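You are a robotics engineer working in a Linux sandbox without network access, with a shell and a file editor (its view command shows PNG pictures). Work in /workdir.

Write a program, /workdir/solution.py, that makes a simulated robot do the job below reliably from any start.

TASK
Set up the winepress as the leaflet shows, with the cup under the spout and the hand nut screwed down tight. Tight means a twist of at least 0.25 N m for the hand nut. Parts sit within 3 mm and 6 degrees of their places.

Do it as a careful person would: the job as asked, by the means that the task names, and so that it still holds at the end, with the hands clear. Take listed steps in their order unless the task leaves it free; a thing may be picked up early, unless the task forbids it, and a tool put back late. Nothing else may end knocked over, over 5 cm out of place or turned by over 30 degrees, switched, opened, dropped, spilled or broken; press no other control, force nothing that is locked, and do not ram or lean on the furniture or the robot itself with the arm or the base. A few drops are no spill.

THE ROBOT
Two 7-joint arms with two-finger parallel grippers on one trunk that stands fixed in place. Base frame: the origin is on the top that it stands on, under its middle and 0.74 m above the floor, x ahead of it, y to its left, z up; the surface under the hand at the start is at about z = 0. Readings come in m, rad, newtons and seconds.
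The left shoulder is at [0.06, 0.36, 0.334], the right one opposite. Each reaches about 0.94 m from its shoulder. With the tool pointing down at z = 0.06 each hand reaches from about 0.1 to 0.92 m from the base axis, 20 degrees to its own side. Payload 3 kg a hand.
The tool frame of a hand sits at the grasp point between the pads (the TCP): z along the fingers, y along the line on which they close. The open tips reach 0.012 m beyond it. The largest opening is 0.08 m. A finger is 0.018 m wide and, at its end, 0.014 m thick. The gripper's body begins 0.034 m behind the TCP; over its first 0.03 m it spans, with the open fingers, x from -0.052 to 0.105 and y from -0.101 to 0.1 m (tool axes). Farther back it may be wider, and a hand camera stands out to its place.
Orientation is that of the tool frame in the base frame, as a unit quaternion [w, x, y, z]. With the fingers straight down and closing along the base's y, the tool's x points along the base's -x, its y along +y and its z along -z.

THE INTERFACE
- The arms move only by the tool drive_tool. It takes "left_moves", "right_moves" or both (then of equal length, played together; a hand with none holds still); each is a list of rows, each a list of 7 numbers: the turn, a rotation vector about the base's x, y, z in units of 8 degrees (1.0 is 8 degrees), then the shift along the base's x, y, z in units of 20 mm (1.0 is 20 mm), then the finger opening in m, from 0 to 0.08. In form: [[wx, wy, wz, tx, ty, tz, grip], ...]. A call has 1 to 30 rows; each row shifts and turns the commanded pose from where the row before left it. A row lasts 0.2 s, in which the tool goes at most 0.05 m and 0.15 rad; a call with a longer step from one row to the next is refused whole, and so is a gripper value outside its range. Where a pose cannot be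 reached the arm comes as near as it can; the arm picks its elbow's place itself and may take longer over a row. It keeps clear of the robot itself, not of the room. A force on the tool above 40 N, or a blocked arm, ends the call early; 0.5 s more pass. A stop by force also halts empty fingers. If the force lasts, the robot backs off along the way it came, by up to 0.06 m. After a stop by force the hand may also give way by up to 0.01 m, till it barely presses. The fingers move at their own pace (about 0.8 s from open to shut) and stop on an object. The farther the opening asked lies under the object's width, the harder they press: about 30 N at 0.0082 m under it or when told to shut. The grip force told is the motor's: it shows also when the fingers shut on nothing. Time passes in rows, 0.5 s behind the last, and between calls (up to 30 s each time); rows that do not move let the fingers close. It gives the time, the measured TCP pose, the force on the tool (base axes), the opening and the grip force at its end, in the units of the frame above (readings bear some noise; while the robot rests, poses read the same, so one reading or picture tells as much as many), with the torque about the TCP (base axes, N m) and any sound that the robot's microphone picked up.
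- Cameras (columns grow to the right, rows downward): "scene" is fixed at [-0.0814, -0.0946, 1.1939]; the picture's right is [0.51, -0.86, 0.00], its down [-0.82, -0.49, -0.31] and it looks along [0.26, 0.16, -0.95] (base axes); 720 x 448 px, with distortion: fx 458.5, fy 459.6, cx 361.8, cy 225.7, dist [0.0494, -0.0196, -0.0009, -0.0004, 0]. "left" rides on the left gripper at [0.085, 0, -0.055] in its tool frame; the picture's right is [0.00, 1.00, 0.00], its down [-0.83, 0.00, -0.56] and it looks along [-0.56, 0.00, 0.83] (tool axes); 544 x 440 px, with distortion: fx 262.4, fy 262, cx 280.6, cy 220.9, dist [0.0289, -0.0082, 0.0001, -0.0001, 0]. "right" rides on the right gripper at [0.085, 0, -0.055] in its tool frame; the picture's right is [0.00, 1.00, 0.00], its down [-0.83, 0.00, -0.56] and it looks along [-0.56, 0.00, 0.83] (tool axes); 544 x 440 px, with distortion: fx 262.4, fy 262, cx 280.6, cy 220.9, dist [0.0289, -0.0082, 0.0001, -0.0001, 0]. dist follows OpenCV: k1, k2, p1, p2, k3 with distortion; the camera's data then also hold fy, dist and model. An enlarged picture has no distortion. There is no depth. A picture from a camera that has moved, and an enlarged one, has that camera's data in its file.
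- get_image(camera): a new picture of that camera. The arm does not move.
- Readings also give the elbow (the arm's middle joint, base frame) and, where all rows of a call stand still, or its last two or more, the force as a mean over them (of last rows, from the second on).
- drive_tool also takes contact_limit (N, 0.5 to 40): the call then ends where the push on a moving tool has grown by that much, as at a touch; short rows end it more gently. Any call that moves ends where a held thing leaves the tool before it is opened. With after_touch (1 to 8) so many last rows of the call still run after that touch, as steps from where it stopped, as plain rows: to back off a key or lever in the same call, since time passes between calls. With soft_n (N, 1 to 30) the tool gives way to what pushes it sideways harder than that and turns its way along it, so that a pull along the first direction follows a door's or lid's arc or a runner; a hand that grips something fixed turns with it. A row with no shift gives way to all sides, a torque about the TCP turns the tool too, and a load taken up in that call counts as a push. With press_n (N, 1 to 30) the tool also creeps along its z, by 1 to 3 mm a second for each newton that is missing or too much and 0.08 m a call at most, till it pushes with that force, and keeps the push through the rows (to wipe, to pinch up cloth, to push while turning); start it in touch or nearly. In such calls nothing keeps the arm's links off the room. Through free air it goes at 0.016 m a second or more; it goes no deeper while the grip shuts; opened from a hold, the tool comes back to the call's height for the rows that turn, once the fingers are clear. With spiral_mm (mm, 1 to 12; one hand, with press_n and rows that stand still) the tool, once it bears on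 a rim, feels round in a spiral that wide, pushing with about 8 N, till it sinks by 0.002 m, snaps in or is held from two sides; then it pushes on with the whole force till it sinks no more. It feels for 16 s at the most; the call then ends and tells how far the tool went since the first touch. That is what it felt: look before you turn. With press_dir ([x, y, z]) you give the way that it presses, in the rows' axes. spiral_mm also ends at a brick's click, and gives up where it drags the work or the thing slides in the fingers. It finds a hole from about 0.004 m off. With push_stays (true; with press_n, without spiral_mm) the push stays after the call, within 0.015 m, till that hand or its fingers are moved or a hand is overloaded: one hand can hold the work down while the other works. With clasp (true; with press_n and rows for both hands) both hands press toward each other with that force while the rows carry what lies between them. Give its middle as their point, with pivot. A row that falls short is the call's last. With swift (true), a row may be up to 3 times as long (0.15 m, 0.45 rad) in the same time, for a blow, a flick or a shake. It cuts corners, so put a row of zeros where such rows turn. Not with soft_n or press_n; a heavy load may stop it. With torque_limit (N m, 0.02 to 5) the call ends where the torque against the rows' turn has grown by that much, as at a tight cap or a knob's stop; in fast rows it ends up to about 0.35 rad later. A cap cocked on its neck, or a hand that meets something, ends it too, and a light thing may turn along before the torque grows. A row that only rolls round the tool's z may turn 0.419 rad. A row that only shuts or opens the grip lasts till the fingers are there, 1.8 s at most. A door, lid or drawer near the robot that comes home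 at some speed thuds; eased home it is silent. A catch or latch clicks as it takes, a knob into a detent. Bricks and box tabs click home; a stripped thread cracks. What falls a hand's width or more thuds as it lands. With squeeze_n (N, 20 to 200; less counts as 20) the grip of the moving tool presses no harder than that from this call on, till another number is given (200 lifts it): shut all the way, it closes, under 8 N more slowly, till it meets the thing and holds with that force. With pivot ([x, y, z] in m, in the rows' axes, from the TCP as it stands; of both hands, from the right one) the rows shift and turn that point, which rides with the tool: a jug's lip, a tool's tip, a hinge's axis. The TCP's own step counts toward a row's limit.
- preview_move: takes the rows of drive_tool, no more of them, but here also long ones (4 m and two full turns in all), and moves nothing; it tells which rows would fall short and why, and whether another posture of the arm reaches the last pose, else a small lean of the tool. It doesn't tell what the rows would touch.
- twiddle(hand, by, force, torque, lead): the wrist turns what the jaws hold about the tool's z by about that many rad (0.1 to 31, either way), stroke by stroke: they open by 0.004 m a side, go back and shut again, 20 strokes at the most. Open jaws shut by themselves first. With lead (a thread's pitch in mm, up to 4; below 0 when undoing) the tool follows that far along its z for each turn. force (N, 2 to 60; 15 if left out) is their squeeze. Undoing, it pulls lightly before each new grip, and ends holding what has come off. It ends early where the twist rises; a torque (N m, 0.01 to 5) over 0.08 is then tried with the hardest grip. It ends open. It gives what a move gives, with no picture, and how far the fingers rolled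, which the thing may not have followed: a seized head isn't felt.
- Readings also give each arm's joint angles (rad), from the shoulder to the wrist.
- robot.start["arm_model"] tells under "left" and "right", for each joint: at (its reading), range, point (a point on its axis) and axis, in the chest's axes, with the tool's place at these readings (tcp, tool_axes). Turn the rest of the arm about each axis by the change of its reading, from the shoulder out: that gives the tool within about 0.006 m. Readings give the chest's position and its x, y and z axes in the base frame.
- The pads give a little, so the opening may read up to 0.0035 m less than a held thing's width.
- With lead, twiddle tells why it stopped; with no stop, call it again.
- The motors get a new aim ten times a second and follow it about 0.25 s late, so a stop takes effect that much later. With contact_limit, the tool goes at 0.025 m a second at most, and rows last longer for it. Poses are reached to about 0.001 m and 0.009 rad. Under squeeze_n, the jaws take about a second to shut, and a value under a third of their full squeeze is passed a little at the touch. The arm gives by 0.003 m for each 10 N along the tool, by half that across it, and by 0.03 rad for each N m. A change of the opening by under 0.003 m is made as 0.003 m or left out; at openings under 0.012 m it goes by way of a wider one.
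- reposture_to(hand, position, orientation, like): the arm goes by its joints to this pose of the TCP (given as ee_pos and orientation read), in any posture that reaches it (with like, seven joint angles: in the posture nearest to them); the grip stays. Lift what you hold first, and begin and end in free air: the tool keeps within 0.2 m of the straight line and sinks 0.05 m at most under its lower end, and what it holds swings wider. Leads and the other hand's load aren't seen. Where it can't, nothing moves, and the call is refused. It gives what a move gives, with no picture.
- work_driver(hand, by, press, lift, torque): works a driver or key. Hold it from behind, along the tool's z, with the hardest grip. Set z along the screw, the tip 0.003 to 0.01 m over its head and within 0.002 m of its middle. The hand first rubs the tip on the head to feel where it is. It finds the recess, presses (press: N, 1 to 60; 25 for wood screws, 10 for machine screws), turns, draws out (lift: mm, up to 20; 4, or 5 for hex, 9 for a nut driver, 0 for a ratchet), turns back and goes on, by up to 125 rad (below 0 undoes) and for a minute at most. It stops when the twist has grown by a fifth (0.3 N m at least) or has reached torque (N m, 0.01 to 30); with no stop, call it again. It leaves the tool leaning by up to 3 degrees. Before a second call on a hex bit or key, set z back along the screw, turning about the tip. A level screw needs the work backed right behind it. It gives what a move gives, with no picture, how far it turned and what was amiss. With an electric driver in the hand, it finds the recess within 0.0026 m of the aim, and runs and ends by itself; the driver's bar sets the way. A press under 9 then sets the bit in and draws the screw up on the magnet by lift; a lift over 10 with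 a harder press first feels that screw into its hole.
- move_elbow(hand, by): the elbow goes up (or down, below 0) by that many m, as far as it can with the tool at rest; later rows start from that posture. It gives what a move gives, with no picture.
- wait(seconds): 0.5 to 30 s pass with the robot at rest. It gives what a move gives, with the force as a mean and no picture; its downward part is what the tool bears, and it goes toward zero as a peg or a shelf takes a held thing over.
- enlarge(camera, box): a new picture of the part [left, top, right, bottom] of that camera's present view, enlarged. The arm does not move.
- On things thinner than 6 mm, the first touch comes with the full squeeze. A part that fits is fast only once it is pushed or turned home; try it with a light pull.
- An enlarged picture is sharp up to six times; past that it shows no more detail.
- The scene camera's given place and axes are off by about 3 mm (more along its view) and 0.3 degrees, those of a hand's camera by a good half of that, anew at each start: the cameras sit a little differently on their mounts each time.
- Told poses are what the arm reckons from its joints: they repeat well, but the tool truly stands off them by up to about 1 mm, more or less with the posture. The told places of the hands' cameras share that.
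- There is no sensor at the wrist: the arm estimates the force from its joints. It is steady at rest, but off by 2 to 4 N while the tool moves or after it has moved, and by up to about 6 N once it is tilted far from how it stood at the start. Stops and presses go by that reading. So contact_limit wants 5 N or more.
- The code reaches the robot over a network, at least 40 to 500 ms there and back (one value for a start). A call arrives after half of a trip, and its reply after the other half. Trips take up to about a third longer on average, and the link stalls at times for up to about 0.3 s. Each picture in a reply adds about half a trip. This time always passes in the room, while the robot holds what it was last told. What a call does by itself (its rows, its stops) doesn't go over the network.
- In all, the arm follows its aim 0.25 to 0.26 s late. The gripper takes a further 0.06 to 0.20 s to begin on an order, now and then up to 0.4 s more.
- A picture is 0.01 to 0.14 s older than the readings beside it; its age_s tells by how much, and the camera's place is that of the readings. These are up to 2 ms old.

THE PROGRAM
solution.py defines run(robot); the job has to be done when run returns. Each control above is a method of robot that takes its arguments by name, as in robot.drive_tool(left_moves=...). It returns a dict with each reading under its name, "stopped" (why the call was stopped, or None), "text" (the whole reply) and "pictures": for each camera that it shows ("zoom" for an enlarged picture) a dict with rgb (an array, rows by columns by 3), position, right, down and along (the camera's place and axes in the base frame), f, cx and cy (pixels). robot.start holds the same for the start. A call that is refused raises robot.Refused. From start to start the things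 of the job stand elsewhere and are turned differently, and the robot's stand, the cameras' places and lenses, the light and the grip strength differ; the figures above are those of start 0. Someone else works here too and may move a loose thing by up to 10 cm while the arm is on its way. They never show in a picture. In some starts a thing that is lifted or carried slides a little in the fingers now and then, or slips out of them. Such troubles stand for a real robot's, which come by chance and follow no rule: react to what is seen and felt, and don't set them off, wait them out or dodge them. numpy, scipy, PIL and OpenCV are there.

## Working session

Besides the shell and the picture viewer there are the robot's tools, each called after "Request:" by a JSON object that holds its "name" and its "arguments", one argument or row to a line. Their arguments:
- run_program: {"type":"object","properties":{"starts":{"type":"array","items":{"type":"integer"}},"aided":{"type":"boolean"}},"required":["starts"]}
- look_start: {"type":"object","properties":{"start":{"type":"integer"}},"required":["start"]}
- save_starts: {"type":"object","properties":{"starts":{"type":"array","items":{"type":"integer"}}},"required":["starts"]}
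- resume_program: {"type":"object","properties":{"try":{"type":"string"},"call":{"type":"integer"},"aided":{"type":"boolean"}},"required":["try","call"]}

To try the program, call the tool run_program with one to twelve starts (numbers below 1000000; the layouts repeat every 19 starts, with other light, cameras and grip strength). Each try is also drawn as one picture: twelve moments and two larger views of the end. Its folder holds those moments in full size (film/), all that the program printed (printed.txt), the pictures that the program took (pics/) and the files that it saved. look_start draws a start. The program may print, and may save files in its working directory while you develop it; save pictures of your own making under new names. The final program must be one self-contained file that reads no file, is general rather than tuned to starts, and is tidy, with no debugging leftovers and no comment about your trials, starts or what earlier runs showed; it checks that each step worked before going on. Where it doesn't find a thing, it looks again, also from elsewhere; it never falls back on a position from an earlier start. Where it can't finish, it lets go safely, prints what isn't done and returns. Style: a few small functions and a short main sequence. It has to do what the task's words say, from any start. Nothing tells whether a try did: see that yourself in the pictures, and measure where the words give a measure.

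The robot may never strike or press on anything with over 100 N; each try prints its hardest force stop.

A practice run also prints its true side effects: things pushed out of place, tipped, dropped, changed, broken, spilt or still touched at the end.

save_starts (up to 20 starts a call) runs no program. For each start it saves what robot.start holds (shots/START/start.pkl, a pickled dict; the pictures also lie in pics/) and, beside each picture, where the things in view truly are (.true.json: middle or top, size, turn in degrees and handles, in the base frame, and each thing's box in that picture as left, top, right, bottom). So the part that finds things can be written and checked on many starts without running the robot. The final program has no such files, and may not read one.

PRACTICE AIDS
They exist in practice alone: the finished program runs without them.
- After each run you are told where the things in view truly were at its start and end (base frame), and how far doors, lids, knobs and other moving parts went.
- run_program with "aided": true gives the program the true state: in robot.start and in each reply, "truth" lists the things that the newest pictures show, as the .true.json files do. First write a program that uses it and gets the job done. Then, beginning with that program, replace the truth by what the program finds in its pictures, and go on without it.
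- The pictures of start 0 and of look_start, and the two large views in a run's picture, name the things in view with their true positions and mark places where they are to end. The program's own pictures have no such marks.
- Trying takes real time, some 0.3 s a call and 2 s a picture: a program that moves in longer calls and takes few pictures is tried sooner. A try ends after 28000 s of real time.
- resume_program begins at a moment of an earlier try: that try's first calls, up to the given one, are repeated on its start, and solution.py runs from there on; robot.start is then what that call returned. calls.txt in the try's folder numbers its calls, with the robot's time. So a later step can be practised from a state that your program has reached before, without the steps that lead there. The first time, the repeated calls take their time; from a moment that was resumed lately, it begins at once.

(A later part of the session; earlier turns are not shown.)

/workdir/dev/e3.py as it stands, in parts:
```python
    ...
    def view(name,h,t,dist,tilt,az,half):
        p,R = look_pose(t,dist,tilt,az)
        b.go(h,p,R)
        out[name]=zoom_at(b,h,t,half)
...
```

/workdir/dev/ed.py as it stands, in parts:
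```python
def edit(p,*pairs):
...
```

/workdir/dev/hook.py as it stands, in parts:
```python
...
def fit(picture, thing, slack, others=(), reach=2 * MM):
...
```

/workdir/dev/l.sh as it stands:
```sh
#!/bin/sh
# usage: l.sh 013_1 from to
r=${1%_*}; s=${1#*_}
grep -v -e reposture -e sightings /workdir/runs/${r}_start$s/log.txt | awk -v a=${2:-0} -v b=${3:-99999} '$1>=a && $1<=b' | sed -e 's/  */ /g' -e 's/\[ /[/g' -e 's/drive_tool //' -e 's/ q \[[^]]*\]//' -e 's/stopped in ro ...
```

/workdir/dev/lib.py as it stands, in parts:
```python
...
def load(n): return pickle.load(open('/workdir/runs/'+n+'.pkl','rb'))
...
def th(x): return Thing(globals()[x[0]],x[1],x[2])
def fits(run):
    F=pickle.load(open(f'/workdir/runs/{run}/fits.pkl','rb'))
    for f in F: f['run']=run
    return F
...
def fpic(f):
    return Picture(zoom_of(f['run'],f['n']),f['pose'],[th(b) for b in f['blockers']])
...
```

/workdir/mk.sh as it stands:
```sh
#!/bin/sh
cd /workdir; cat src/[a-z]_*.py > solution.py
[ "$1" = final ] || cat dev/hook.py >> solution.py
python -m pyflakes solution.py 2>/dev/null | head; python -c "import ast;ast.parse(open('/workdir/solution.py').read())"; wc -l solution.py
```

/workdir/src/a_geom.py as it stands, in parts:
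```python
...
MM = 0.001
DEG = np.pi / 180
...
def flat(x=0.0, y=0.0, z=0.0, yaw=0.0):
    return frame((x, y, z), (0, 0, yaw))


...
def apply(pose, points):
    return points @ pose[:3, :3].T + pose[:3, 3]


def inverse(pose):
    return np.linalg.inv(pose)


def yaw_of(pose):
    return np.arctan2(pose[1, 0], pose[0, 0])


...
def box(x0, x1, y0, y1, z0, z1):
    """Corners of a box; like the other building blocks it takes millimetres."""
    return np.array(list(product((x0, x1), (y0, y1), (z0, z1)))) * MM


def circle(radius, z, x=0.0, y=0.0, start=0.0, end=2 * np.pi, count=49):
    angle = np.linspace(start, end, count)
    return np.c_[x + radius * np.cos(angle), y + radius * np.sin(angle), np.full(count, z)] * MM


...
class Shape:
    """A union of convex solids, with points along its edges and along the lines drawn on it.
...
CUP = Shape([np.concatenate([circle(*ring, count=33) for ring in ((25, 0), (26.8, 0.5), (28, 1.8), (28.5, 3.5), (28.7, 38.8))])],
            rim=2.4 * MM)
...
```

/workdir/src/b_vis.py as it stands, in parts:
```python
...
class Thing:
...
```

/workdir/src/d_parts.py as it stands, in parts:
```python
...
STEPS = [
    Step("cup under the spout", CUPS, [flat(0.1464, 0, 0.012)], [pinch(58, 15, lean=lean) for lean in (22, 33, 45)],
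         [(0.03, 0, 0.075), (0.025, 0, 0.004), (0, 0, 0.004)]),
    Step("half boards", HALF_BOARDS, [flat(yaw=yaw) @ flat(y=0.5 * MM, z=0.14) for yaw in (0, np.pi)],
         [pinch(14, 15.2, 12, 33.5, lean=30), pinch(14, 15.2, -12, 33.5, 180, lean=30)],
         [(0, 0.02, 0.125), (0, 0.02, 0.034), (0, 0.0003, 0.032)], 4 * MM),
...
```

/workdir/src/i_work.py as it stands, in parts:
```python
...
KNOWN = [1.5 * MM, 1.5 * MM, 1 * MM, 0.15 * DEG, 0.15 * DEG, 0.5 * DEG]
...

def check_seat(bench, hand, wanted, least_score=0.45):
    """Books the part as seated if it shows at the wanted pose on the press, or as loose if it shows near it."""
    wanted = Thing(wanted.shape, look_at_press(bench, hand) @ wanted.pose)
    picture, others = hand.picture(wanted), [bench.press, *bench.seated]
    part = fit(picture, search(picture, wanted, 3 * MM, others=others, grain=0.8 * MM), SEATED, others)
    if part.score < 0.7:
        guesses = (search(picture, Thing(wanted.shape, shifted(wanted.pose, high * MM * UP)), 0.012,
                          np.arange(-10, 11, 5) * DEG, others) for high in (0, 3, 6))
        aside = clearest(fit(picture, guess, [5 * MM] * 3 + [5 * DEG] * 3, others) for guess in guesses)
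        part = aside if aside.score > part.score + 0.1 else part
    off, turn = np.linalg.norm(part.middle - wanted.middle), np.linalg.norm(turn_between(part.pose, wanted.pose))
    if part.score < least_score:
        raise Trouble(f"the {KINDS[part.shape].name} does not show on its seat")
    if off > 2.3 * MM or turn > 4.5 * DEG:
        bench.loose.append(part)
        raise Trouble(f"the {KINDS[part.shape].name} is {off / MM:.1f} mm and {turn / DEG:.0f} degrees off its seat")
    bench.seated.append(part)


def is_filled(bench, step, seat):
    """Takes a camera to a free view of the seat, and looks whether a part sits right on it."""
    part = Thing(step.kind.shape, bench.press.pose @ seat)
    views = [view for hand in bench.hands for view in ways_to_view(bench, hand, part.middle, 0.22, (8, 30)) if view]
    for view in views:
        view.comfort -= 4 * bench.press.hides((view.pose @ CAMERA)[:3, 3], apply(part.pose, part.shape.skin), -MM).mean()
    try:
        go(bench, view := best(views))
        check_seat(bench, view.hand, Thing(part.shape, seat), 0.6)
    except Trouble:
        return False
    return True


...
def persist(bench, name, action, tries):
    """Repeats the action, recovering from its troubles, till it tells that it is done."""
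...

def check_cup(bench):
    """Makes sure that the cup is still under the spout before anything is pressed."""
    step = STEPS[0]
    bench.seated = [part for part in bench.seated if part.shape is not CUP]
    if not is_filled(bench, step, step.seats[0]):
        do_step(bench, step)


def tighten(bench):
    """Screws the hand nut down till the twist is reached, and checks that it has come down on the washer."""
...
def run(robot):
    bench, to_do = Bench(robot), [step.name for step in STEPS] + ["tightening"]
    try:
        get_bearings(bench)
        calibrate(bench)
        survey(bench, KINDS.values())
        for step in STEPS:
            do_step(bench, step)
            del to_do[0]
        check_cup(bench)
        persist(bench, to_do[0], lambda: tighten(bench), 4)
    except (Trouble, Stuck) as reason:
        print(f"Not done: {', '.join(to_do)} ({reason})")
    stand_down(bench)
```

```bash
cd /workdir && export OMP_NUM_THREADS=1 OPENBLAS_NUM_THREADS=1 && cat > dev/t40.py <<'E'
exec(open('/workdir/dev/lib.py').read())
import collections
R=collections.defaultdict(list)
for r in sorted(sum((glob.glob(f'/workdir/runs/{a}_start*') for a in sys.argv[1:]),[])):
    F=pickle.load(open(r+'/fits.pkl','rb'))
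    for i,f in enumerate(F):
        if f['who']=='check_seat' and F[i-1]['who']=='look_at_press':
            press=F[i-1]['result'][1]; nm,pose,sc=f['result']; shape=globals()[nm]
            mid=apply(inverse(press)@pose,shape.middle)
            seats=[s for st in STEPS if st.kind.shape is shape for s in st.seats]
            off=min((mid-apply(s,shape.middle) for s in seats),key=np.linalg.norm)
            R[nm].append((np.linalg.norm(off)*1000,off*1000,sc,r.split('/')[-1],f['n']))
for k,v in R.items():
    v.sort(key=lambda x:-x[0]); o=np.array([x[1] for x in v])
    print(k,len(v),'mean',o.mean(0).round(2),'sd',o.std(0).round(2))
    for x in v[:5]: print('   %.2f'%x[0],x[1].round(1),'%.2f'%x[2],x[3],x[4])
E
python dev/t40.py 017 018 019 020 021
```

```text
CUP 67 mean [-0.49  0.42  0.05] sd [0.89 0.82 0.48]
   4.12 [ 2.6 -3.2  0.1] 0.31 021_start65 462
   2.86 [-2.1  1.8 -0.6] 0.89 021_start64 400
   2.32 [-1.2  1.9 -0.5] 0.91 021_start65 362
   2.23 [-1.3  1.8 -0.5] 0.90 021_start57 324
   2.18 [-2.   0.5 -0.6] 0.89 018_start23 363
HALF_BOARD 70 mean [-0.03  0.11 -0.84] sd [0.41 0.85 0.29]
   3.93 [0.1 3.9 0.1] 0.21 019_start40 347
   1.96 [-0.7  1.8 -0.1] 0.22 019_start40 219
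   1.79 [-0.7 -1.7 -0. ] 0.23 019_start40 215
   1.69 [ 0.   1.1 -1.3] 0.98 017_start9 144
   1.66 [-0.7  1.2 -0.9] 0.94 021_start62 157
BLOCK 135 mean [ 0.01  0.1  -0.29] sd [0.54 0.54 0.23]
   3.76 [-2.7 -2.6 -0. ] 0.12 019_start42 589
   3.53 [-2.6 -2.4 -0. ] 0.11 019_start42 340
   2.90 [1.9 2.2 0. ] 0.12 019_start42 472
   1.48 [-0.9  1.1 -0.4] 0.90 021_start56 178
   1.22 [ 0.9 -0.8 -0. ] 0.92 021_start65 200
PLATE 32 mean [0.09 0.21 0.42] sd [0.32 0.36 0.2 ]
   1.08 [0.4 0.9 0.4] 0.86 018_start19 275
   1.02 [0.6 0.4 0.7] 0.82 021_start56 293
   1.02 [-0.3  0.6  0.7] 0.82 021_start58 340
   0.98 [ 0.9 -0.4 -0.2] 0.78 019_start52 583
   0.95 [0.5 0.6 0.6] 0.82 018_start24 303
WASHER 32 mean [0.1  0.06 0.41] sd [0.4  0.33 0.26]
   1.21 [0.7 0.7 0.7] 1.00 017_start3 326
   1.17 [0.9 0.5 0.5] 0.98 017_start13 369
   1.17 [-0.4  0.5  0.9] 0.98 018_start21 296
   1.08 [-0.6 -0.4  0.8] 0.95 018_start23 309
   0.97 [-0.2  0.3  0.9] 0.97 021_start66 365
NUT 33 mean [-0.18 -0.12  0.18] sd [0.41 0.65 0.29]
   4.21 [-2.1 -3.6 -0.2] 0.27 019_start55 790
   0.92 [-0.  -0.1  0.9] 0.96 019_start52 710
   0.86 [-0.3  0.   0.8] 0.98 018_start21 321
   0.81 [-0.7  0.3  0.3] 0.93 018_start24 355
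   0.68 [-0.2 -0.1  0.7] 0.97 021_start59 352
```

```bash
cd /workdir && cat dev/v.py; python - <<'E'
import pickle
L=pickle.load(open('/workdir/dev/layouts.pkl','rb'))
print(len(L), L[8]['press'].round(4))
E
ls runs/021_start64/pics | head -5; cat runs/021_start64/pics/$(ls runs/021_start64/pics | grep zoom.json | head -1); dev/l.sh 021_64 395 440
```

```text
exec(open('/workdir/dev/lib.py').read())
ims=[]
for a in sys.argv[1:]:
    run,ns=a.split(':'); run=glob.glob(f'/workdir/runs/{run.split("_")[0]}_start{run.split("_")[1]}')[0].split('/')[-1]; F=fits(run)
    for n in ns.split(','):
        raw=n.endswith('r'); n=int(n.rstrip('r')); c=[f for f in F if f['n']==n]
        ims.append(zoom_of(run,n)['rgb'] if raw or not c else fdraw(max(c,key=lambda f:f['result'][2])))
sheet(ims,3 if len(ims)!=4 else 2)
19 [[-3.30e-03  1.00e+00  3.00e-04  3.97e-01]
 [-1.00e+00 -3.30e-03  3.00e-04  5.11e-02]
 [ 3.00e-04 -3.00e-04  1.00e+00 -1.00e-04]
 [ 0.00e+00  0.00e+00  0.00e+00  1.00e+00]]
000_left.json
000_left.png
000_right.json
000_right.png
000_scene.json
{"position": [0.3712, 0.2791, 0.4772], "right": [0.001, 1.0, -0.0017], "down": [0.8265, 0.0001, 0.5629], "along": [0.563, -0.002, -0.8265], "f": 267.1, "cx": 280.0, "cy": 221.7, "age_s": 0.09}399 fit press PRESS 0.82 [396.2 148.8 -0.2 -0. 0. -90.2] moved [0.4 -0.3 -0.3] 
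400 fit check_seat CUP 0.89 [397.5 4.6 11.2 0. 0.4 -91.3] moved [0.2 -0.3 -0.6] truth-est [-1.5 -0.5 1.4] yaw 5.0 tilt 0
400 > do_step cup under the spout
400 > fetch cup under the spout
400 > pick left 1.97
405 . l [0. 0. 0.] g70 [414.4 -46.1 90.1 -179.8 -45.4 108.4] w70.5 F [-2.1 -2.6 0.3] 
407 fit pick CUP 1.00 [396.2 2.4 11.3 0.2 0.4 -74.3] moved [0.5 -0.4 0.1] truth-est [-0.2 1.7 1.3] yaw 5.0 tilt 0
408 . l [-7.7 16.5 -18.1] g70 [407.5 -31.7 73. 179.6 -45.6 108.9] w70.5 F [-2.9 -1.5 -0.1] 
409 . l [-10.3 30.5 -31.9] g70 [397. -2. 40.6 179.5 -45.6 109.4] w70.5 F [-2. -2.2 0.3] 
410 . l [0. 0. 0.] g0 [397. -1.9 40.5 179.5 -45.6 109.4] w55.9 F [-1.7 -2.2 0.2] 
411 . l [0.3 0.7 4.6] g0 [397.1 -0.6 45. 179.7 -44.8 108.8] w55.9 F [-2.1 -1.6 -0.2] 
412 . l [0.1 -25.6 0.1] g0 [396.4 -26.5 44.9 179.5 -45.5 108.9] w55.9 F [-3.2 -2.3 -0.8] 
413 . l [0.7 -4.7 71.2] g0 [398.1 -30.6 116.5 180. -45.7 108.5] w55.9 F [-3.4 -2.7 -1.2] 
414 fit load CUP 1.00 [-17.4 22.5 0.1 -90. -0. -135. ] moved [-0.4 -0.3 0.1] 
414 fit load CUP 0.88 [-17.5 22.6 0. -89.9 -0. -135. ] moved [5.2 -1.8 2. ] 
414 fit load CUP 1.00 [-17.4 22.5 0.1 -90.1 -0. -135. ] moved [2.8 -2.7 -1.9] 
414 load [-17.4 -0.1 22.5 -180. 45. -180. ] truth-est [-1. 1.7 -0. ] yaw 4.0 tilt 0
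414 > place cup under the spout left 1.93
417 fit load CUP 1.00 [-17.3 22.5 0.1 -90. -0. -135. ] moved [0. -0. 0.] 
417 fit load CUP 1.00 [-17.3 22.5 0. -90. -0. -135. ] moved [3.2 -2.4 1.9] 
417 fit load CUP 1.00 [-17.3 22.5 0.2 -90.1 -0. -135. ] moved [3.3 -2.4 -2. ] 
417 load [-17.3 -0.1 22.5 -180. 45. -179.9] truth-est [-0.9 1.7 0.1] yaw 5.0 tilt 0
418 . l [-0.5 6.4 -71.5] g0 [396.8 -26.6 44.2 179.8 -44.9 110.1] w55.9 F [-3.6 -1.7 -0.3] 
419 fit load CUP 1.00 [-17.2 22.5 0.1 -90.1 -0.1 -135.1] moved [0.1 -0. -0. ] 
419 fit load CUP 1.00 [-17.2 22.5 0. -90. -0.1 -135.1] moved [3.3 -2.4 1.9] 
419 fit load CUP 1.00 [-17.1 22.4 0.2 -90.1 -0.1 -135.2] moved [2.6 -1.7 -2. ] 
419 load [-17.2 -0.1 22.5 -180. 44.9 -179.9] truth-est [-0.4 2.2 0.5] yaw 6.0 tilt 0
420 . l [0.1 25.9 -0. ] g0 [396.2 -0.6 44.2 179.8 -44.9 110.1] w55.9 F [-3. -2.3 0.6] 
421 fit load CUP 1.00 [-17.2 22.5 0.1 -90.1 -0.1 -135.1] moved [-0.7 0. 0. ] 
421 fit load CUP 1.00 [-17.2 22.5 0. -90. -0.1 -135.1] moved [-3.1 2.4 2. ] 
421 fit load CUP 1.00 [-17.1 22.5 0.2 -90.1 -0.1 -135.1] moved [3.3 -1.6 -2. ] 
421 load [-17.2 -0.1 22.5 -180. 44.9 -179.9] truth-est [-0. 1.9 0.3] yaw 6.0 tilt 0
422 fit press PRESS 0.88 [395.1 148.3 -0.3 0.1 -0. -89.9] moved [-0.8 -0.8 -0.4] 
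423 . l [0.4 -1.2 -0.6] g0 [397. -0.9 44. 179.8 -44.9 110.5] w55.9 F [-3.2 -2.6 -0.5] 
424 fit load CUP 1.00 [-17.2 22.5 0.1 -90.1 -0.1 -135.1] moved [0. -0. 0.] 
424 fit load CUP 1.00 [-17.2 22.5 0.1 -90. -0.1 -135.1] moved [-3.2 2.4 2. ] 
424 fit load CUP 1.00 [-17.1 22.5 0.2 -90.2 -0.1 -135.1] moved [3.2 -1.6 -1.9] 
424 load [-17.2 -0.1 22.5 -180. 44.9 -179.9] truth-est [-0.9 1.4 -0.5] yaw 6.0 tilt 0
425 fit press PRESS 0.89 [395.1 148.3 -0.3 0.1 -0. -89.9] moved [-0.7 -0.7 -0.4] 
426 . l [-0.5 -0.7 -0.4] g0 [396.9 -1.5 44.1 179.8 -44.9 110.6] w55.9 F [-3.4 -2.8 -0.7] 
427 fit load CUP 1.00 [-17.1 22.5 0.1 -90.1 -0.1 -135.1] moved [0. -0. -0.] 
427 fit load CUP 1.00 [-17.1 22.5 0.1 -90. -0.1 -135.1] moved [-3.2 2.4 2. ] 
427 fit load CUP 1.00 [-17.1 22.5 0.2 -90.2 -0.1 -135.1] moved [3.3 -1.6 -1.9] 
427 load [-17.1 -0.1 22.5 -180. 44.9 -179.8] truth-est [-0.2 1.5 -0.2] yaw 6.0 tilt 0
428 fit press PRESS 0.88 [395. 148. -0.4 0.1 -0. -89.9] moved [-0.8 -1. -0.5] 
429 . l [0. 0.1 -6.2] g0 [396.5 -2.3 40.5 179.7 -45. 110.6] w55.7 F [-3.5 -1.8 0.3] STOP touch
430 . l [0.1 0.5 -2.9] g0 [396.8 -2.5 40.5 179.8 -44.9 110. ] w55.7 F [-3. -2.4 0.7] STOP touch
431 . l [0. 0. 0.] g68 [396. -2. 40.5 179.8 -44.9 110. ] w67.6 F [-2.6 -2.1 0.4] 
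432 . l [16.7 -46.5 49.6] g68 [412.8 -48.3 90.1 179.8 -44.9 110. ] w67.6 F [-3.7 -3.3 0.4] 
433 fit press PRESS 0.73 [395. 148.5 -0.4 0.1 0. -89.9] moved [-0.9 -0.7 -0.5] 
434 fit check_seat CUP 1.00 [394.6 2.5 11.8 0.2 0.3 -71.4] moved [0.2 0.3 0.3] truth-est [-0.6 1.6 0.8] yaw 6.0 tilt 0
434 > tighten
437 . l [0. 0. 0.] g74 [395.7 147.8 325.8 179.8 0.1 90.2] w73.7 F [-1.9 -0.8 -1.2] 
439 fit tighten NUT 0.97 [395.1 148.6 238.6 0. -0.1 -89.6] moved [-0.3 0.6 -0. ] truth-est [-0.1 1.4 -0.6] yaw 150.0 tilt 0
440 . l [-0.9 2.2 -70.8] g74 [394.6 148.7 254.9 -179.7 -0.1 90.1] w73.7 F [-0.8 -2.3 -1.3] 
```

```bash
cd /workdir && sed -n 60,100p dev/lib.py
```

```text
            n=int(gap(a,b)/0.04)+1
            for k in range(1,n+1):
                g=b.copy();g[:3,3]=(a+k/n*(b-a))[:3,3]
                q,miss=m.arm.solve(q,g[None],3);tr.append(q[0]);worst=max(worst,miss[0])
        tr=np.array(tr); sl=np.minimum(tr-m.arm.limits[0],m.arm.limits[1]-tr).min(0)
        c,r=m.arm.spheres(tr,m.opening,m.load)
        rooms=[((t.distance(c)-r-be),NAMES[id(t.shape)]) for t,be in m.obstacles]
        d,w=cKDTree(m.other_arm[0][0]).query(c,3); rooms.append(((d-m.other_arm[1][w]).min(-1)-r-0.04,'other')); rooms.append((c[...,2]-r+5*MM,'floor'))
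        ro,n=min(rooms,key=lambda x:x[0].min())
        out.append(f'miss{worst*1000:.0f} q{sl.argmin()+1}:{sl.min():.2f} {n}:{ro.min()*1000:.0f}@{ro.min(0).argmin()}')
    return ' | '.join(out)
from PIL import Image
def th(x): return Thing(globals()[x[0]],x[1],x[2])
def fits(run):
    F=pickle.load(open(f'/workdir/runs/{run}/fits.pkl','rb'))
    for f in F: f['run']=run
    return F
def zoom_of(run,n):
    n+=sum('REFUSED' in l and 'slipped' in l and int(l.split()[0])<n for l in open(f'/workdir/runs/{run}/log.txt'))
    calls=[int(l.split()[0]) for l in open(f'/workdir/runs/{run}/calls.txt') if 'enlarge' in l]
    n=sorted(int(f.split('/')[-1].split('_')[0]) for f in glob.glob(f'/workdir/runs/{run}/pics/*_zoom.png'))[calls.index(n)]
    d=json.load(open(f'/workdir/runs/{run}/pics/{n:03d}_zoom.json')); d['rgb']=np.array(Image.open(f'/workdir/runs/{run}/pics/{n:03d}_zoom.png').convert('RGB')); return d
def fpic(f):
    return Picture(zoom_of(f['run'],f['n']),f['pose'],[th(b) for b in f['blockers']])
def fdraw(f,scale=1.0,thing=None):
    p=fpic(f); t=thing or th(f['result'])
    return draw(p,[t],scale,[th(o) for o in f['others']],f"{f['run'][4:]} {f['n']} {f['who']} {t.score:.2f}")
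```

```bash
cd /workdir && export OMP_NUM_THREADS=1 OPENBLAS_NUM_THREADS=1 && cat > dev/t41.py <<'E'
exec(open('/workdir/dev/lib.py').read())
R=[]
for r in sorted(sum((glob.glob(f'/workdir/runs/{a}_start*') for a in sys.argv[1:]),[])):
    F=fits(r.split('/')[-1])
    for i,f in enumerate(F):
        if f['who']=='check_seat' and F[i-1]['who']=='look_at_press' and f['result'][0]=='CUP' and f['result'][2]>0.5:
            press=th(F[i-1]['result']); cup=th(f['result'])
            try: p=fpic(f)
            except Exception as e: print('skip',r,e); continue
            seat=apply(STEPS[0].seats[0],CUP.middle)
            off=apply(inverse(press.pose),cup.middle)-seat
            p2=fit(p,press,KNOWN,[cup]+[th(o) for o in f['others'][1:]])
            off2=apply(inverse(p2.pose),cup.middle)-seat
            R.append((off*1000,off2*1000,p2.score,r.split('/')[-1],f['n']))
a=np.array([x[0] for x in R]);b=np.array([x[1] for x in R])
print(a.mean(0),a.std(0),b.mean(0),b.std(0))
for x in sorted(R,key=lambda x:-np.linalg.norm(x[0]))[:8]: print(x[0].round(1),x[1].round(1),'%.2f'%x[2],x[3:])
print()
for x in sorted(R,key=lambda x:-np.linalg.norm(x[1]))[:5]: print(x[0].round(1),x[1].round(1),'%.2f'%x[2],x[3:])
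print(sorted(round(x[2],2) for x in R)[:10])
E
python dev/t41.py 017 018 021; python dev/v.py 021_64:399,400 021_65:361,362
```

```text
[-0.5887  0.4787  0.0332] [0.8046 0.7085 0.4761] [-0.8167  0.3287 -0.6556] [0.9298 0.7326 1.5102]
[-2.1  1.8 -0.6] [-1.9  1.6 -1.5] 0.69 ('021_start64', 400)
[-1.2  1.9 -0.5] [-1.3  1.8 -1.8] 0.68 ('021_start65', 362)
[-1.3  1.8 -0.5] [-1.4  1.6 -1.7] 0.69 ('021_start57', 324)
[-2.   0.5 -0.6] [-2.2  0.3 -1.7] 0.67 ('018_start23', 363)
[-1.9  1.  -0.1] [-2.4  0.9 -1.6] 0.67 ('021_start61', 392)
[-1.8  1.  -0.3] [-2.1  1.2 -1.7] 0.68 ('018_start20', 355)
[-1.9  0.5 -0.5] [-1.9 -0.3 -1.7] 0.71 ('021_start61', 89)
[-1.5 -1.4 -0.2] [-2.1 -1.4 -1.7] 0.63 ('017_start3', 368)

[-1.9  1.  -0.1] [-2.4  0.9 -1.6] 0.67 ('021_start61', 392)
[-1.6 -0.4 -0.5] [-2.1 -0.7 -2.1] 0.64 ('018_start34', 378)
[-1.5 -1.4 -0.2] [-2.1 -1.4 -1.7] 0.63 ('017_start3', 368)
[-1.8  1.  -0.3] [-2.1  1.2 -1.7] 0.68 ('018_start20', 355)
[-2.1  1.8 -0.6] [-1.9  1.6 -1.5] 0.69 ('021_start64', 400)
[np.float64(0.61), np.float64(0.63), np.float64(0.63), np.float64(0.64), np.float64(0.64), np.float64(0.64), np.float64(0.65), np.float64(0.66), np.float64(0.67), np.float64(0.67)]
```

View /workdir/my/m.png

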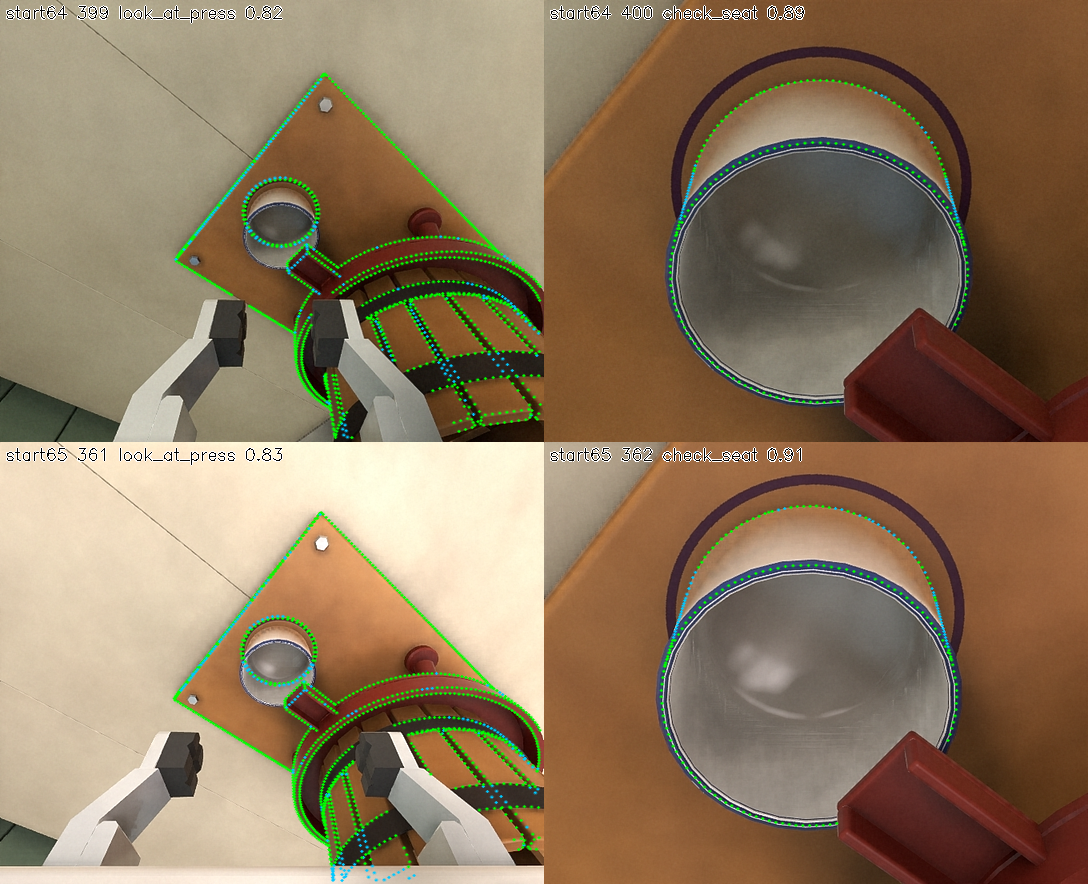

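```bash
cd /workdir && export OMP_NUM_THREADS=1 OPENBLAS_NUM_THREADS=1 && cat > dev/t42.py <<'E'
exec(open('/workdir/dev/lib.py').read())
RING=Shape([box(146,147,0,1,0,1)],[circle(32.2, 12, x=146.4), circle(34, 12, x=146.4)],step=1.5*MM)
R=[]
for r in sorted(sum((glob.glob(f'/workdir/runs/{a}_start*') for a in sys.argv[1:]),[])):
    F=fits(r.split('/')[-1])
    axis=[t['centre'] for f in F[-3:] for t in f['truth'] if t['name'] in('hand nut',)]
    if not axis: continue
    for i,f in enumerate(F):
        if f['who']=='check_seat' and F[i-1]['who']=='look_at_press' and f['result'][0]=='CUP' and f['result'][2]>0.5:
            press=th(F[i-1]['result']); cup=th(f['result'])
            p=fpic(f)
            seat=apply(STEPS[0].seats[0],CUP.middle)
            off=apply(inverse(press.pose),cup.middle)-seat
            p2=fit(p,Thing(RING,press.pose),[3*MM,3*MM,0.01*MM,0.01*DEG,0.01*DEG,0.01*DEG],[cup,press])
            off2=apply(inverse(p2.pose),cup.middle)-seat
            tc=[t['centre'] for t in f['truth'] if t['name']=='enamel cup'][0]
            yaw=round(yaw_of(press.pose)/DEG)*DEG
            tr=apply(inverse(flat(*axis[-1][:2],0,yaw)),np.array(tc))-seat
            eye=apply(inverse(press.pose),p.eye)-seat
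            R.append((off*1000,off2*1000,tr*1000,eye*1000,p2.score,r.split('/')[-1],f['n'],yaw/DEG))
a,b,t=(np.array([x[i] for x in R]) for i in range(3))
print('true',t.mean(0),t.std(0),np.linalg.norm(t[:,:2],axis=1).max()); print('wide',(a-t).mean(0),(a-t).std(0)); print('ring',(b-t).mean(0),(b-t).std(0))
for x in sorted(R,key=lambda x:np.arctan2(x[3][1],x[3][0])): print(x[0].round(1),x[1].round(1),x[2][:2].round(1),x[3].round(),'%.2f'%x[4],*x[5:7],round(x[7]))
E
python dev/t42.py 018 021
```

```text
true [0.1659 0.1309 0.6   ] [0.5535 0.4772 0.    ] 1.5553468850989145
wide [-0.8461  0.4083 -0.5614] [0.7618 0.5886 0.4676]
ring [-0.8461  0.4083 -0.5614] [0.7618 0.5886 0.4676]
[-0.3 -0.3  0.3] [-0.3 -0.3  0.3] [-0.4  0. ] [ -3.  -0. 157.] 0.00 021_start59 101 -90
[-0.3  0.2  0.5] [-0.3  0.2  0.5] [-0.4 -0. ] [  0.  -1. 161.] 0.00 021_start60 85 -90
[-1.8  1.  -0.3] [-1.8  1.  -0.3] [-0.4  0. ] [ 61. -76. 196.] 0.00 018_start20 355 -90
[-2.   0.5 -0.6] [-2.   0.5 -0.6] [-0.4 -1. ] [ 61. -75. 195.] 0.00 018_start23 363 -90
[-0.9  1.5 -0.7] [-0.9  1.5 -0.7] [0.6 0. ] [ 60. -74. 196.] 0.00 021_start66 472 -90
[-1.2  1.9 -0.5] [-1.2  1.9 -0.5] [0.6 1. ] [ 62. -75. 201.] 0.00 021_start65 362 -90
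[-1.2  1.3 -0.4] [-1.2  1.3 -0.4] [0.6 0. ] [ 61. -73. 197.] 0.00 018_start25 384 -90
[-0.9  1.2 -0.3] [-0.9  1.2 -0.3] [0.6 0. ] [ 61. -74. 198.] 0.00 018_start36 354 -90
[-1.4  0.8 -0.6] [-1.4  0.8 -0.6] [0.6 0. ] [ 62. -74. 196.] 0.00 018_start35 361 -90
[-1.2  1.1 -0.6] [-1.2  1.1 -0.6] [0.6 0. ] [ 64. -76. 197.] 0.00 018_start21 327 -90
[-1.9  1.  -0.1] [-1.9  1.  -0.1] [-0.4 -0. ] [ 62. -73. 195.] 0.00 021_start61 392 -90
[-0.7  1.4 -0. ] [-0.7  1.4 -0. ] [0.6 1. ] [ 63. -74. 201.] 0.00 021_start63 347 -90
[-1.1  0.9 -0.2] [-1.1  0.9 -0.2] [-0.4  0. ] [ 62. -73. 195.] 0.00 021_start59 358 -90
[-1.4  0.7 -0.3] [-1.4  0.7 -0.3] [-0.4 -0. ] [ 63. -74. 195.] 0.00 018_start26 361 -90
[-2.1  1.8 -0.6] [-2.1  1.8 -0.6] [-0.4  1. ] [ 65. -76. 198.] 0.00 021_start64 400 -90
[-1.7  0.9 -0.4] [-1.7  0.9 -0.4] [-0.4  0. ] [ 62. -72. 197.] 0.00 021_start58 398 -90
[-1.3  1.8 -0.5] [-1.3  1.8 -0.5] [0.6 1. ] [ 65. -76. 199.] 0.00 021_start57 324 -90
[-1.6  1.  -0.3] [-1.6  1.  -0.3] [-0.4  0. ] [ 63. -72. 201.] 0.00 021_start67 400 -90
[-1.5  1.3 -0.4] [-1.5  1.3 -0.4] [0.6 0. ] [ 64. -73. 199.] 0.00 018_start19 332 -90
[-1.1  0.9 -0.4] [-1.1  0.9 -0.4] [0.6 0. ] [ 63. -71. 200.] 0.00 018_start33 395 -90
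[-0.6  1.4 -0.1] [-0.6  1.4 -0.1] [1.4 0.7] [ 69. -67. 200.] 0.00 021_start62 350 -135
[-0.3  1.   0.1] [-0.3  1.   0.1] [ 0.7 -0. ] [ 69. -65. 196.] 0.00 018_start24 360 -135
[0.4 0.4 0.5] [0.4 0.4 0.5] [0.6 0. ] [ 30. -11. 157.] 0.00 018_start21 80 -90
[-0.7  0.4 -0. ] [-0.7  0.4 -0. ] [0.6 0. ] [ 29.   8. 159.] 0.00 018_start19 81 -90
[-0.5  0.   0.4] [-0.5  0.   0.4] [-0.4  0. ] [ 28.   9. 159.] 0.00 021_start58 88 -90
[0.8 0.4 0.7] [0.8 0.4 0.7] [0.6 0. ] [ 26.   9. 154.] 0.00 021_start66 91 -90
[-0.1 -0.2  0.1] [-0.1 -0.2  0.1] [0.6 0. ] [ 29.  10. 156.] 0.00 018_start33 83 -90
[0.2 0.1 0.4] [0.2 0.1 0.4] [0.6 0. ] [ 26.  10. 159.] 0.00 018_start35 91 -90
[-0.3  0.6 -0.1] [-0.3  0.6 -0.1] [0.6 1. ] [ 28.  10. 157.] 0.00 021_start63 83 -90
[ 0.1 -0.   0.8] [ 0.1 -0.   0.8] [-0.4 -0. ] [ 28.  10. 161.] 0.00 018_start26 84 -90
[-0.   0.1  0.6] [-0.   0.1  0.6] [-0.4 -0. ] [ 28.  10. 159.] 0.00 021_start56 80 -90
[-0.6 -0.4  0.8] [-0.6 -0.4  0.8] [-0.4 -1. ] [ 26.  10. 164.] 0.00 018_start23 85 -90
[1.  0.3 0.5] [1.  0.3 0.5] [ 0.6 -0. ] [ 28.  10. 156.] 0.00 018_start30 83 -90
[0.2 0.4 0.6] [0.2 0.4 0.6] [0.6 0. ] [ 28.  11. 158.] 0.00 018_start25 84 -90
[-0.3 -0.6  0.3] [-0.3 -0.6  0.3] [-0.4 -1. ] [ 29.  11. 155.] 0.00 021_start64 434 -90
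[0.1 0.6 0.8] [0.1 0.6 0.8] [-0.4  0. ] [ 24.  10. 157.] 0.00 018_start34 81 -90
[-0.9 -0.3  0.4] [-0.9 -0.3  0.4] [-0.4  0. ] [ 25.  10. 159.] 0.00 018_start20 82 -90
[-0.4  0.7  0.3] [-0.4  0.7  0.3] [-0.4  1. ] [ 27.  11. 156.] 0.00 021_start64 83 -90
[0.2 1.  0.5] [0.2 1.  0.5] [0.6 1. ] [ 28.  12. 155.] 0.00 021_start65 89 -90
[-1.9  0.5 -0.5] [-1.9  0.5 -0.5] [-0.4 -0. ] [ 22.   9. 158.] 0.00 021_start61 89 -90
[-0.3  0.   0.7] [-0.3  0.   0.7] [-0.4  0. ] [ 28.  12. 162.] 0.00 021_start67 82 -90
[0.2 0.1 0.4] [0.2 0.1 0.4] [0.6 0. ] [ 24.  10. 156.] 0.00 018_start36 91 -90
[0.2 0.9 0.7] [0.2 0.9 0.7] [0.6 1. ] [ 26.  11. 158.] 0.00 021_start57 85 -90
[-0.3 -0.4 -0.5] [-0.3 -0.4 -0.5] [ 0.6 -0. ] [ 83.  47. 198.] 0.00 018_start30 351 -90
[-1.3 -0.9 -0.4] [-1.3 -0.9 -0.4] [-0.4 -0. ] [ 82.  46. 196.] 0.00 021_start56 353 -90
[-1.6 -0.4 -0.5] [-1.6 -0.4 -0.5] [-0.4  0. ] [ 83.  48. 199.] 0.00 018_start34 378 -90
[-1.5 -0.8 -0.1] [-1.5 -0.8 -0.1] [-0.4 -0. ] [ 85.  51. 199.] 0.00 021_start60 387 -90
[0.5 0.4 0.8] [0.5 0.4 0.8] [ 0.7 -0. ] [  8.   8. 157.] 0.00 018_start24 90 -135
[-0.   0.3  0.2] [-0.   0.3  0.2] [1.4 0.7] [  4.   4. 161.] 0.00 021_start62 92 -135
```

```bash
cd /workdir && export OMP_NUM_THREADS=1 OPENBLAS_NUM_THREADS=1 && sed -i 's/0.01\*DEG\],\[cup,press\])/0.01*DEG],[cup])/' dev/t42.py && python dev/t42.py 018 021 | awk 'NR<=3 || NR%3==0'
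```

```text
true [0.1659 0.1309 0.6   ] [0.5535 0.4772 0.    ] 1.5553468850989145
wide [-0.8461  0.4083 -0.5614] [0.7618 0.5886 0.4676]
ring [-0.6594  0.2618 -0.5614] [1.0994 0.3827 0.4678]
[-1.8  1.  -0.3] [-2.1  0.3 -0.3] [-0.4  0. ] [ 61. -76. 196.] 0.34 018_start20 355 -90
[-1.2  1.9 -0.5] [-1.3  1.5 -0.5] [0.6 1. ] [ 62. -75. 201.] 0.32 021_start65 362 -90
[-1.4  0.8 -0.6] [-1.2  0.3 -0.6] [0.6 0. ] [ 62. -74. 196.] 0.37 018_start35 361 -90
[-0.7  1.4 -0. ] [-1.   0.9 -0. ] [0.6 1. ] [ 63. -74. 201.] 0.35 021_start63 347 -90
[-2.1  1.8 -0.6] [-1.9  1.4 -0.6] [-0.4  1. ] [ 65. -76. 198.] 0.33 021_start64 400 -90
[-1.6  1.  -0.3] [-1.7  0.4 -0.3] [-0.4  0. ] [ 63. -72. 201.] 0.34 021_start67 400 -90
[-0.6  1.4 -0.1] [-0.8  0.9 -0.1] [1.4 0.7] [ 69. -67. 200.] 0.34 021_start62 350 -135
[-0.7  0.4 -0. ] [-1.1  0.9 -0. ] [0.6 0. ] [ 29.   8. 159.] 0.36 018_start19 81 -90
[-0.1 -0.2  0.1] [ 0.7 -0.1  0.1] [0.6 0. ] [ 29.  10. 156.] 0.62 018_start33 83 -90
[ 0.1 -0.   0.8] [ 0.7 -0.2  0.8] [-0.4 -0. ] [ 28.  10. 161.] 0.62 018_start26 84 -90
[1.  0.3 0.5] [1.9 0.4 0.5] [ 0.6 -0. ] [ 28.  10. 156.] 0.89 018_start30 83 -90
[0.1 0.6 0.8] [0.7 0.4 0.8] [-0.4  0. ] [ 24.  10. 157.] 0.73 018_start34 81 -90
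[0.2 1.  0.5] [0.9 0.9 0.5] [0.6 1. ] [ 28.  12. 155.] 0.62 021_start65 89 -90
[0.2 0.1 0.4] [1.  0.1 0.4] [0.6 0. ] [ 24.  10. 156.] 0.72 018_start36 91 -90
[-1.3 -0.9 -0.4] [-1.6 -0.2 -0.4] [-0.4 -0. ] [ 82.  46. 196.] 0.32 021_start56 353 -90
[0.5 0.4 0.8] [0.5 0.4 0.8] [ 0.7 -0. ] [  8.   8. 157.] 0.00 018_start24 90 -135
```

```bash
cd /workdir && for r in runs/01[6789]_* runs/02*; do echo "$(basename $r): $(grep -v '^$' $r/printed.txt | cut -c1-90 | tr '\n' '|')"; done
```

```text
016_start1: half boards: the half board is no longer where it was|half boards: the half board slipped out of the right hand|half boards: the half board slipped out of the left hand|
016_start10: cup under the spout: the cup is no longer where it was|cup under the spout: the cup is no longer where it was|half boards: the half board was stopped 22 mm too high|half boards: the half board was stopped 22 mm too high|
016_start11: half boards: no free route for the right arm|half boards: no free route for the right arm|upper blocks: the block is no longer where it was|pressure plate: the pressure plate slipped out of the left hand|
016_start12: half boards: out of reach|half boards: out of reach|half boards: out of reach|half boards: out of reach|half boards: out of reach|half boards: out of reach|half boards: out of reach|half boards: out of reach|half boards: out of reach|half boards: out of reach|half boards: out of reach|half boards: out of reach|half boards: out of reach|half boards: out of reach|half boards: out of reach|half boards: out of reach|half boards: out of reach|half boards: out of reach|half boards: out of reach|half boards: out of reach|half boards: out of reach|half boards: out of reach|Not done: half boards, lower blocks, upper blocks, pressure plate, washer, hand nut, tight|
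016_start13: cup under the spout: the left hand stopped 6 mm short|lower blocks: the block slipped out of the right hand|lower blocks: the block slipped out of the right hand|upper blocks: no free route for the left arm|upper blocks: no free route for the left arm|upper blocks: no free route for the left arm|upper blocks: no free route for the left arm|upper blocks: no free route for the left arm|upper blocks: no free route for the left arm|upper blocks: no free route for the left arm|upper blocks: no free route for the left arm|upper blocks: no free route for the left arm|upper blocks: no free route for the left arm|upper blocks: no free route for the left arm|upper blocks: no free route for the left arm|upper blocks: no free route for the left arm|upper blocks: no free route for the left arm|upper blocks: no free route for the left arm|upper blocks: no free route for the left arm|upper blocks: no free route for the left arm|upper blocks: no free route for the left arm|upper blocks: no free route for the left arm|upper blocks: no free route for the left arm|Not done: upper blocks, pressure plate, washer, hand nut, tightening (upper blocks: too ma|
016_start2: 
016_start3: lower blocks: no free route for the right arm|lower blocks: no free route for the right arm|lower blocks: no free route for the right arm|lower blocks: no free route for the right arm|lower blocks: no free route for the right arm|lower blocks: no free route for the right arm|lower blocks: no free route for the right arm|lower blocks: no free route for the right arm|lower blocks: no free route for the right arm|lower blocks: no free route for the right arm|lower blocks: no free route for the right arm|lower blocks: no free route for the right arm|lower blocks: no free route for the right arm|lower blocks: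 no free route for the right arm|lower blocks: no free route for the right arm|lower blocks: no free route for the right arm|lower blocks: no free route for the right arm|lower blocks: no free route for the right arm|lower blocks: no free route for the right arm|lower blocks: no free route for the right arm|lower blocks: no free route for the right arm|lower blocks: no free route for the right arm|lower blocks: no free route for the right arm|lower blocks: no free route for the right arm|Not done: lower blocks, upper blocks, pressure plate, washer, hand nut, tightening (lower |
016_start6: cup under the spout: the cup is 3.4 mm and 0 degrees off its seat|half boards: no free route for the right arm|lower blocks: the block is no longer where it was|
016_start8: cup under the spout: no free route for the left arm|cup under the spout: no free route for the left arm|cup under the spout: no free route for the left arm|cup under the spout: no free route for the left arm|cup under the spout: no free route for the left arm|cup under the spout: no free route for the left arm|cup under the spout: no free route for the left arm|cup under the spout: no free route for the left arm|cup under the spout: no free route for the left arm|cup under the spout: no free route for the left arm|cup under the spout: no free route for the left arm|cup under the spout: no free route for the left arm|cup under the spout: no free route for the left arm|cup under the spout: no free route for the left arm|Not done: cup under the spout, half boards, lower blocks, upper blocks, pressure plate, wa|
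016_start9: cup under the spout: the cup is 3.2 mm and 1 degrees off its seat|cup under the spout: the left hand stopped 19 mm short|
017_start10: 
017_start12: half boards: the half board is no longer where it was|hand nut: reposture_to was refused: it found no way there; nothing moved|hand nut: reposture_to was refused: it found no way there; nothing moved|hand nut: reposture_to was refused: it found no way there; nothing moved|hand nut: reposture_to was refused: it found no way there; nothing moved|hand nut: reposture_to was refused: it found no way there; nothing moved|
017_start13: half boards: the half board is no longer where it was|half boards: the half board slipped out of the right hand|
017_start3: half boards: the left hand stopped 3 mm short|lower blocks: the block is no longer where it was|
017_start8: cup under the spout: the left hand stopped 4 mm short|
017_start9: pressure plate: the pressure plate slipped out of the left hand|
018_start19: 
018_start20: lower blocks: the fingers did not close on the block|
018_start21: 
018_start23: 
018_start24: half boards: the half board slipped out of the left hand|
018_start25: half boards: the half board slipped out of the left hand|half boards: the half board is no longer where it was|
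018_start26: half boards: the half board slipped out of the right hand|half boards: the fingers did not close on the half board|
018_start30: half boards: the half board slipped out of the right hand|
018_start33: half boards: the half board slipped out of the left hand|lower blocks: the block slipped out of the right hand|lower blocks: the block is no longer where it was|hand nut: the hand nut slipped out of the right hand|
018_start34: half boards: the half board slipped out of the right hand|half boards: the half board is no longer where it was|
018_start35: cup under the spout: the cup is no longer where it was|
018_start36: upper blocks: the fingers did not close on the block|
019_start38: cup under the spout: the cup slipped out of the left hand|cup under the spout: the left hand stopped 14 mm short|cup under the spout: the left hand stopped 14 mm short|cup under the spout: the left hand stopped 16 mm short|cup under the spout: the left hand stopped 16 mm short|cup under the spout: the left hand stopped 21 mm short|cup under the spout: the left hand stopped 20 mm short|cup under the spout: the right hand stopped 14 mm short|cup under the spout: the right hand stopped 9 mm short|cup under the spout: the right hand stopped 12 mm short|cup under the spout: the right hand stopped 10 mm short|cup under the spout: the right hand stopped 11 mm short|Not done: cup under the spout, half boards, lower blocks, upper blocks, pressure plate, wa|
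019_start40: cup under the spout: the cup slipped out of the left hand|half boards: the half board slipped out of the left hand|Not done: half boards, lower blocks, upper blocks, pressure plate, washer, hand nut, tight|
019_start42: cup under the spout: the cup slipped out of the left hand|half boards: the half board slipped out of the left hand|half boards: the half board slipped out of the right hand|lower blocks: the block slipped out of the right hand|lower blocks: the block slipped out of the left hand|upper blocks: the block slipped out of the left hand|upper blocks: no free route for the right arm|upper blocks: no free route for the right arm|upper blocks: no free route for the right arm|upper blocks: no free route for the right arm|upper blocks: no free route for the right arm|upper blocks: no free route for the right arm|upper blocks: no free route for the right arm|upper blocks: no free route for the right arm|upper blocks: no free route for the right arm|upper blocks: no free route for the right arm|upper blocks: no free route for the right arm|upper blocks: no free route for the right arm|upper blocks: no free route for the right arm|upper blocks: no free route for the right arm|upper blocks: no free route for the right arm|upper blocks: no free route for the right arm|upper blocks: no free route for the right arm|upper blocks: no free route for the right arm|Not done: upper blocks, pressure plate, washer, hand nut, tightening (upper blocks: too ma|
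019_start47: cup under the spout: the cup slipped out of the left hand|cup under the spout: the left hand stopped 22 mm short|cup under the spout: the fingers did not close on the cup|cup under the spout: out of reach|cup under the spout: out of reach|cup under the spout: out of reach|cup under the spout: out of reach|cup under the spout: out of reach|cup under the spout: out of reach|cup under the spout: out of reach|cup under the spout: out of reach|cup under the spout: out of reach|cup under the spout: out of reach|cup under the spout: out of reach|cup under the spout: out of reach|Not done: cup under the spout, half boards, lower blocks, upper blocks, pressure plate, wa|
019_start52: cup under the spout: the cup is no longer where it was|cup under the spout: the cup slipped out of the right hand|half boards: the half board slipped out of the left hand|half boards: the half board slipped out of the left hand|lower blocks: the block slipped out of the right hand|lower blocks: the block slipped out of the left hand|upper blocks: the block slipped out of the left hand|upper blocks: the block slipped out of the right hand|pressure plate: the pressure plate slipped out of the right hand|washer: the washer is no longer where it was|washer: the left hand stopped 4 mm short|washer: the washer slipped out of the right hand|hand nut: the hand nut slipped out of the right hand|
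019_start55: cup under the spout: the cup slipped out of the left hand|half boards: the half board is no longer where it was|half boards: the half board slipped out of the left hand|half boards: the half board slipped out of the right hand|lower blocks: the block slipped out of the left hand|lower blocks: the block slipped out of the left hand|upper blocks: the block slipped out of the left hand|upper blocks: the block slipped out of the right hand|pressure plate: the pressure plate slipped out of the right hand|washer: the washer slipped out of the left hand|hand nut: the hand nut slipped out of the right hand|hand nut: the hand nut is no longer where it was|hand nut: reposture_to was refused: it found no way there; nothing moved|hand nut: reposture_to was refused: it found no way there; nothing moved|hand nut: reposture_to was refused: it found no way there; nothing moved|hand nut: reposture_to was refused: it found no way there; nothing moved|hand nut: the hand nut is no longer where it was|hand nut: reposture_to was refused: it found no way there; nothing moved|hand nut: reposture_to was refused: it found no way there; nothing moved|hand nut: the hand nut does not show on its seat|Not done: hand nut, tightening (no hand nut was found)|
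020_start0: flipped cup|upright cup 0.413468604959747|flipped hand nut|upright hand nut 0.0|
020_start12: flipped cup|upright cup 0.4329199009116809|flip: the hand nut slipped out of the left hand|flip: the hand nut is no longer where it was|failed hand nut flip: too many tries|
020_start5: flip: the cup slipped out of the left hand|failed cup |flip: the cup slipped out of the left hand|flip: the hand nut is no longer where it was|flip: the hand nut slipped out of the left hand|failed hand nut flip: too many tries|
021_start56: half boards: the half board is no longer where it was|
021_start57: lower blocks: reposture_to was refused: it found no way there; nothing moved|
021_start58: half boards: the half board is no longer where it was|upper blocks: the block slipped in the right hand and fell|pressure plate: the pressure plate slipped in the left hand and fell|
021_start59: hand nut: the hand nut slipped in the left hand and fell|
021_start60: lower blocks: the block slipped in the right hand and fell|lower blocks: the block is no longer where it was|
021_start61: upper blocks: the fingers did not close on the block|
021_start62: half boards: the half board is no longer where it was|
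021_start63: 
021_start64: lower blocks: the block slipped in the right hand and fell|
021_start65: cup under the spout: the cup is no longer where it was|Not done: tightening (no cup was found)|
021_start66: upper blocks: the block does not show in the hand|upper blocks: the block is no longer where it was|upper blocks: the block slipped in the left hand and fell|
021_start67: half boards: the half board slipped in the right hand and fell|lower blocks: the block slipped in the right hand and fell|upper blocks: the fingers did not close on the block|
```

```bash
cd /workdir && cat dev/ed.py && python - <<'E'
exec(open('/workdir/dev/ed.py').read())
edit('src/i_work.py',
('def check_seat(bench, hand, wanted, least_score=0.45):','def check_seat(bench, hand, wanted, least_score=0.45, slack=2.5 * MM):'),
('    if off > 2.3 * MM or turn > 4.5 * DEG:','    if off > slack or turn > 4.5 * DEG:'),
('''    """Takes a camera to a free view of the seat, and looks whether a part sits right on it."""''',
 '''    """Takes a camera to a free view of the seat, and looks whether a part sits right on it.

    Such a view may be oblique, and is then less exact than the one from which a part is placed.
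    """'''),
('check_seat(bench, view.hand, Thing(part.shape, seat), 0.6)','check_seat(bench, view.hand, Thing(part.shape, seat), 0.6, 3.5 * MM)'),
('''        check_cup(bench)
        persist(bench, to_do[0], lambda: tighten(bench), 4)
''','''        check_cup(bench)
        del to_do[0]
        persist(bench, to_do[0], lambda: tighten(bench), 4)
'''),
('''[step.name for step in STEPS] + ["tightening"]''','''[step.name for step in STEPS] + ["cup still under the spout", "tightening"]'''),
)
E
./mk.sh; for s in 61 67; do grep -n "did not close" runs/021_start$s/log.txt | head -1; done; grep -n "does not show" runs/021_start66/log.txt | head -1
```

```text
def edit(p,*pairs):
    s=open(p).read()
    for a,b in pairs:
        if isinstance(a,tuple):
            i=s.index(a[0]); j=s.index(a[1],i) if a[1] else len(s); s=s[:i]+b+s[j:]
        else:
            assert a in s,(p,a); s=s.replace(a,b)
    open(p,'w').write(s)
1600 solution.py
323: 219  365.6     ! pick the fingers did not close on the block
413: 262  477.1     ! pick the fingers did not close on the block
351: 220  342.7      ! look_at_load the block does not show in the hand
```

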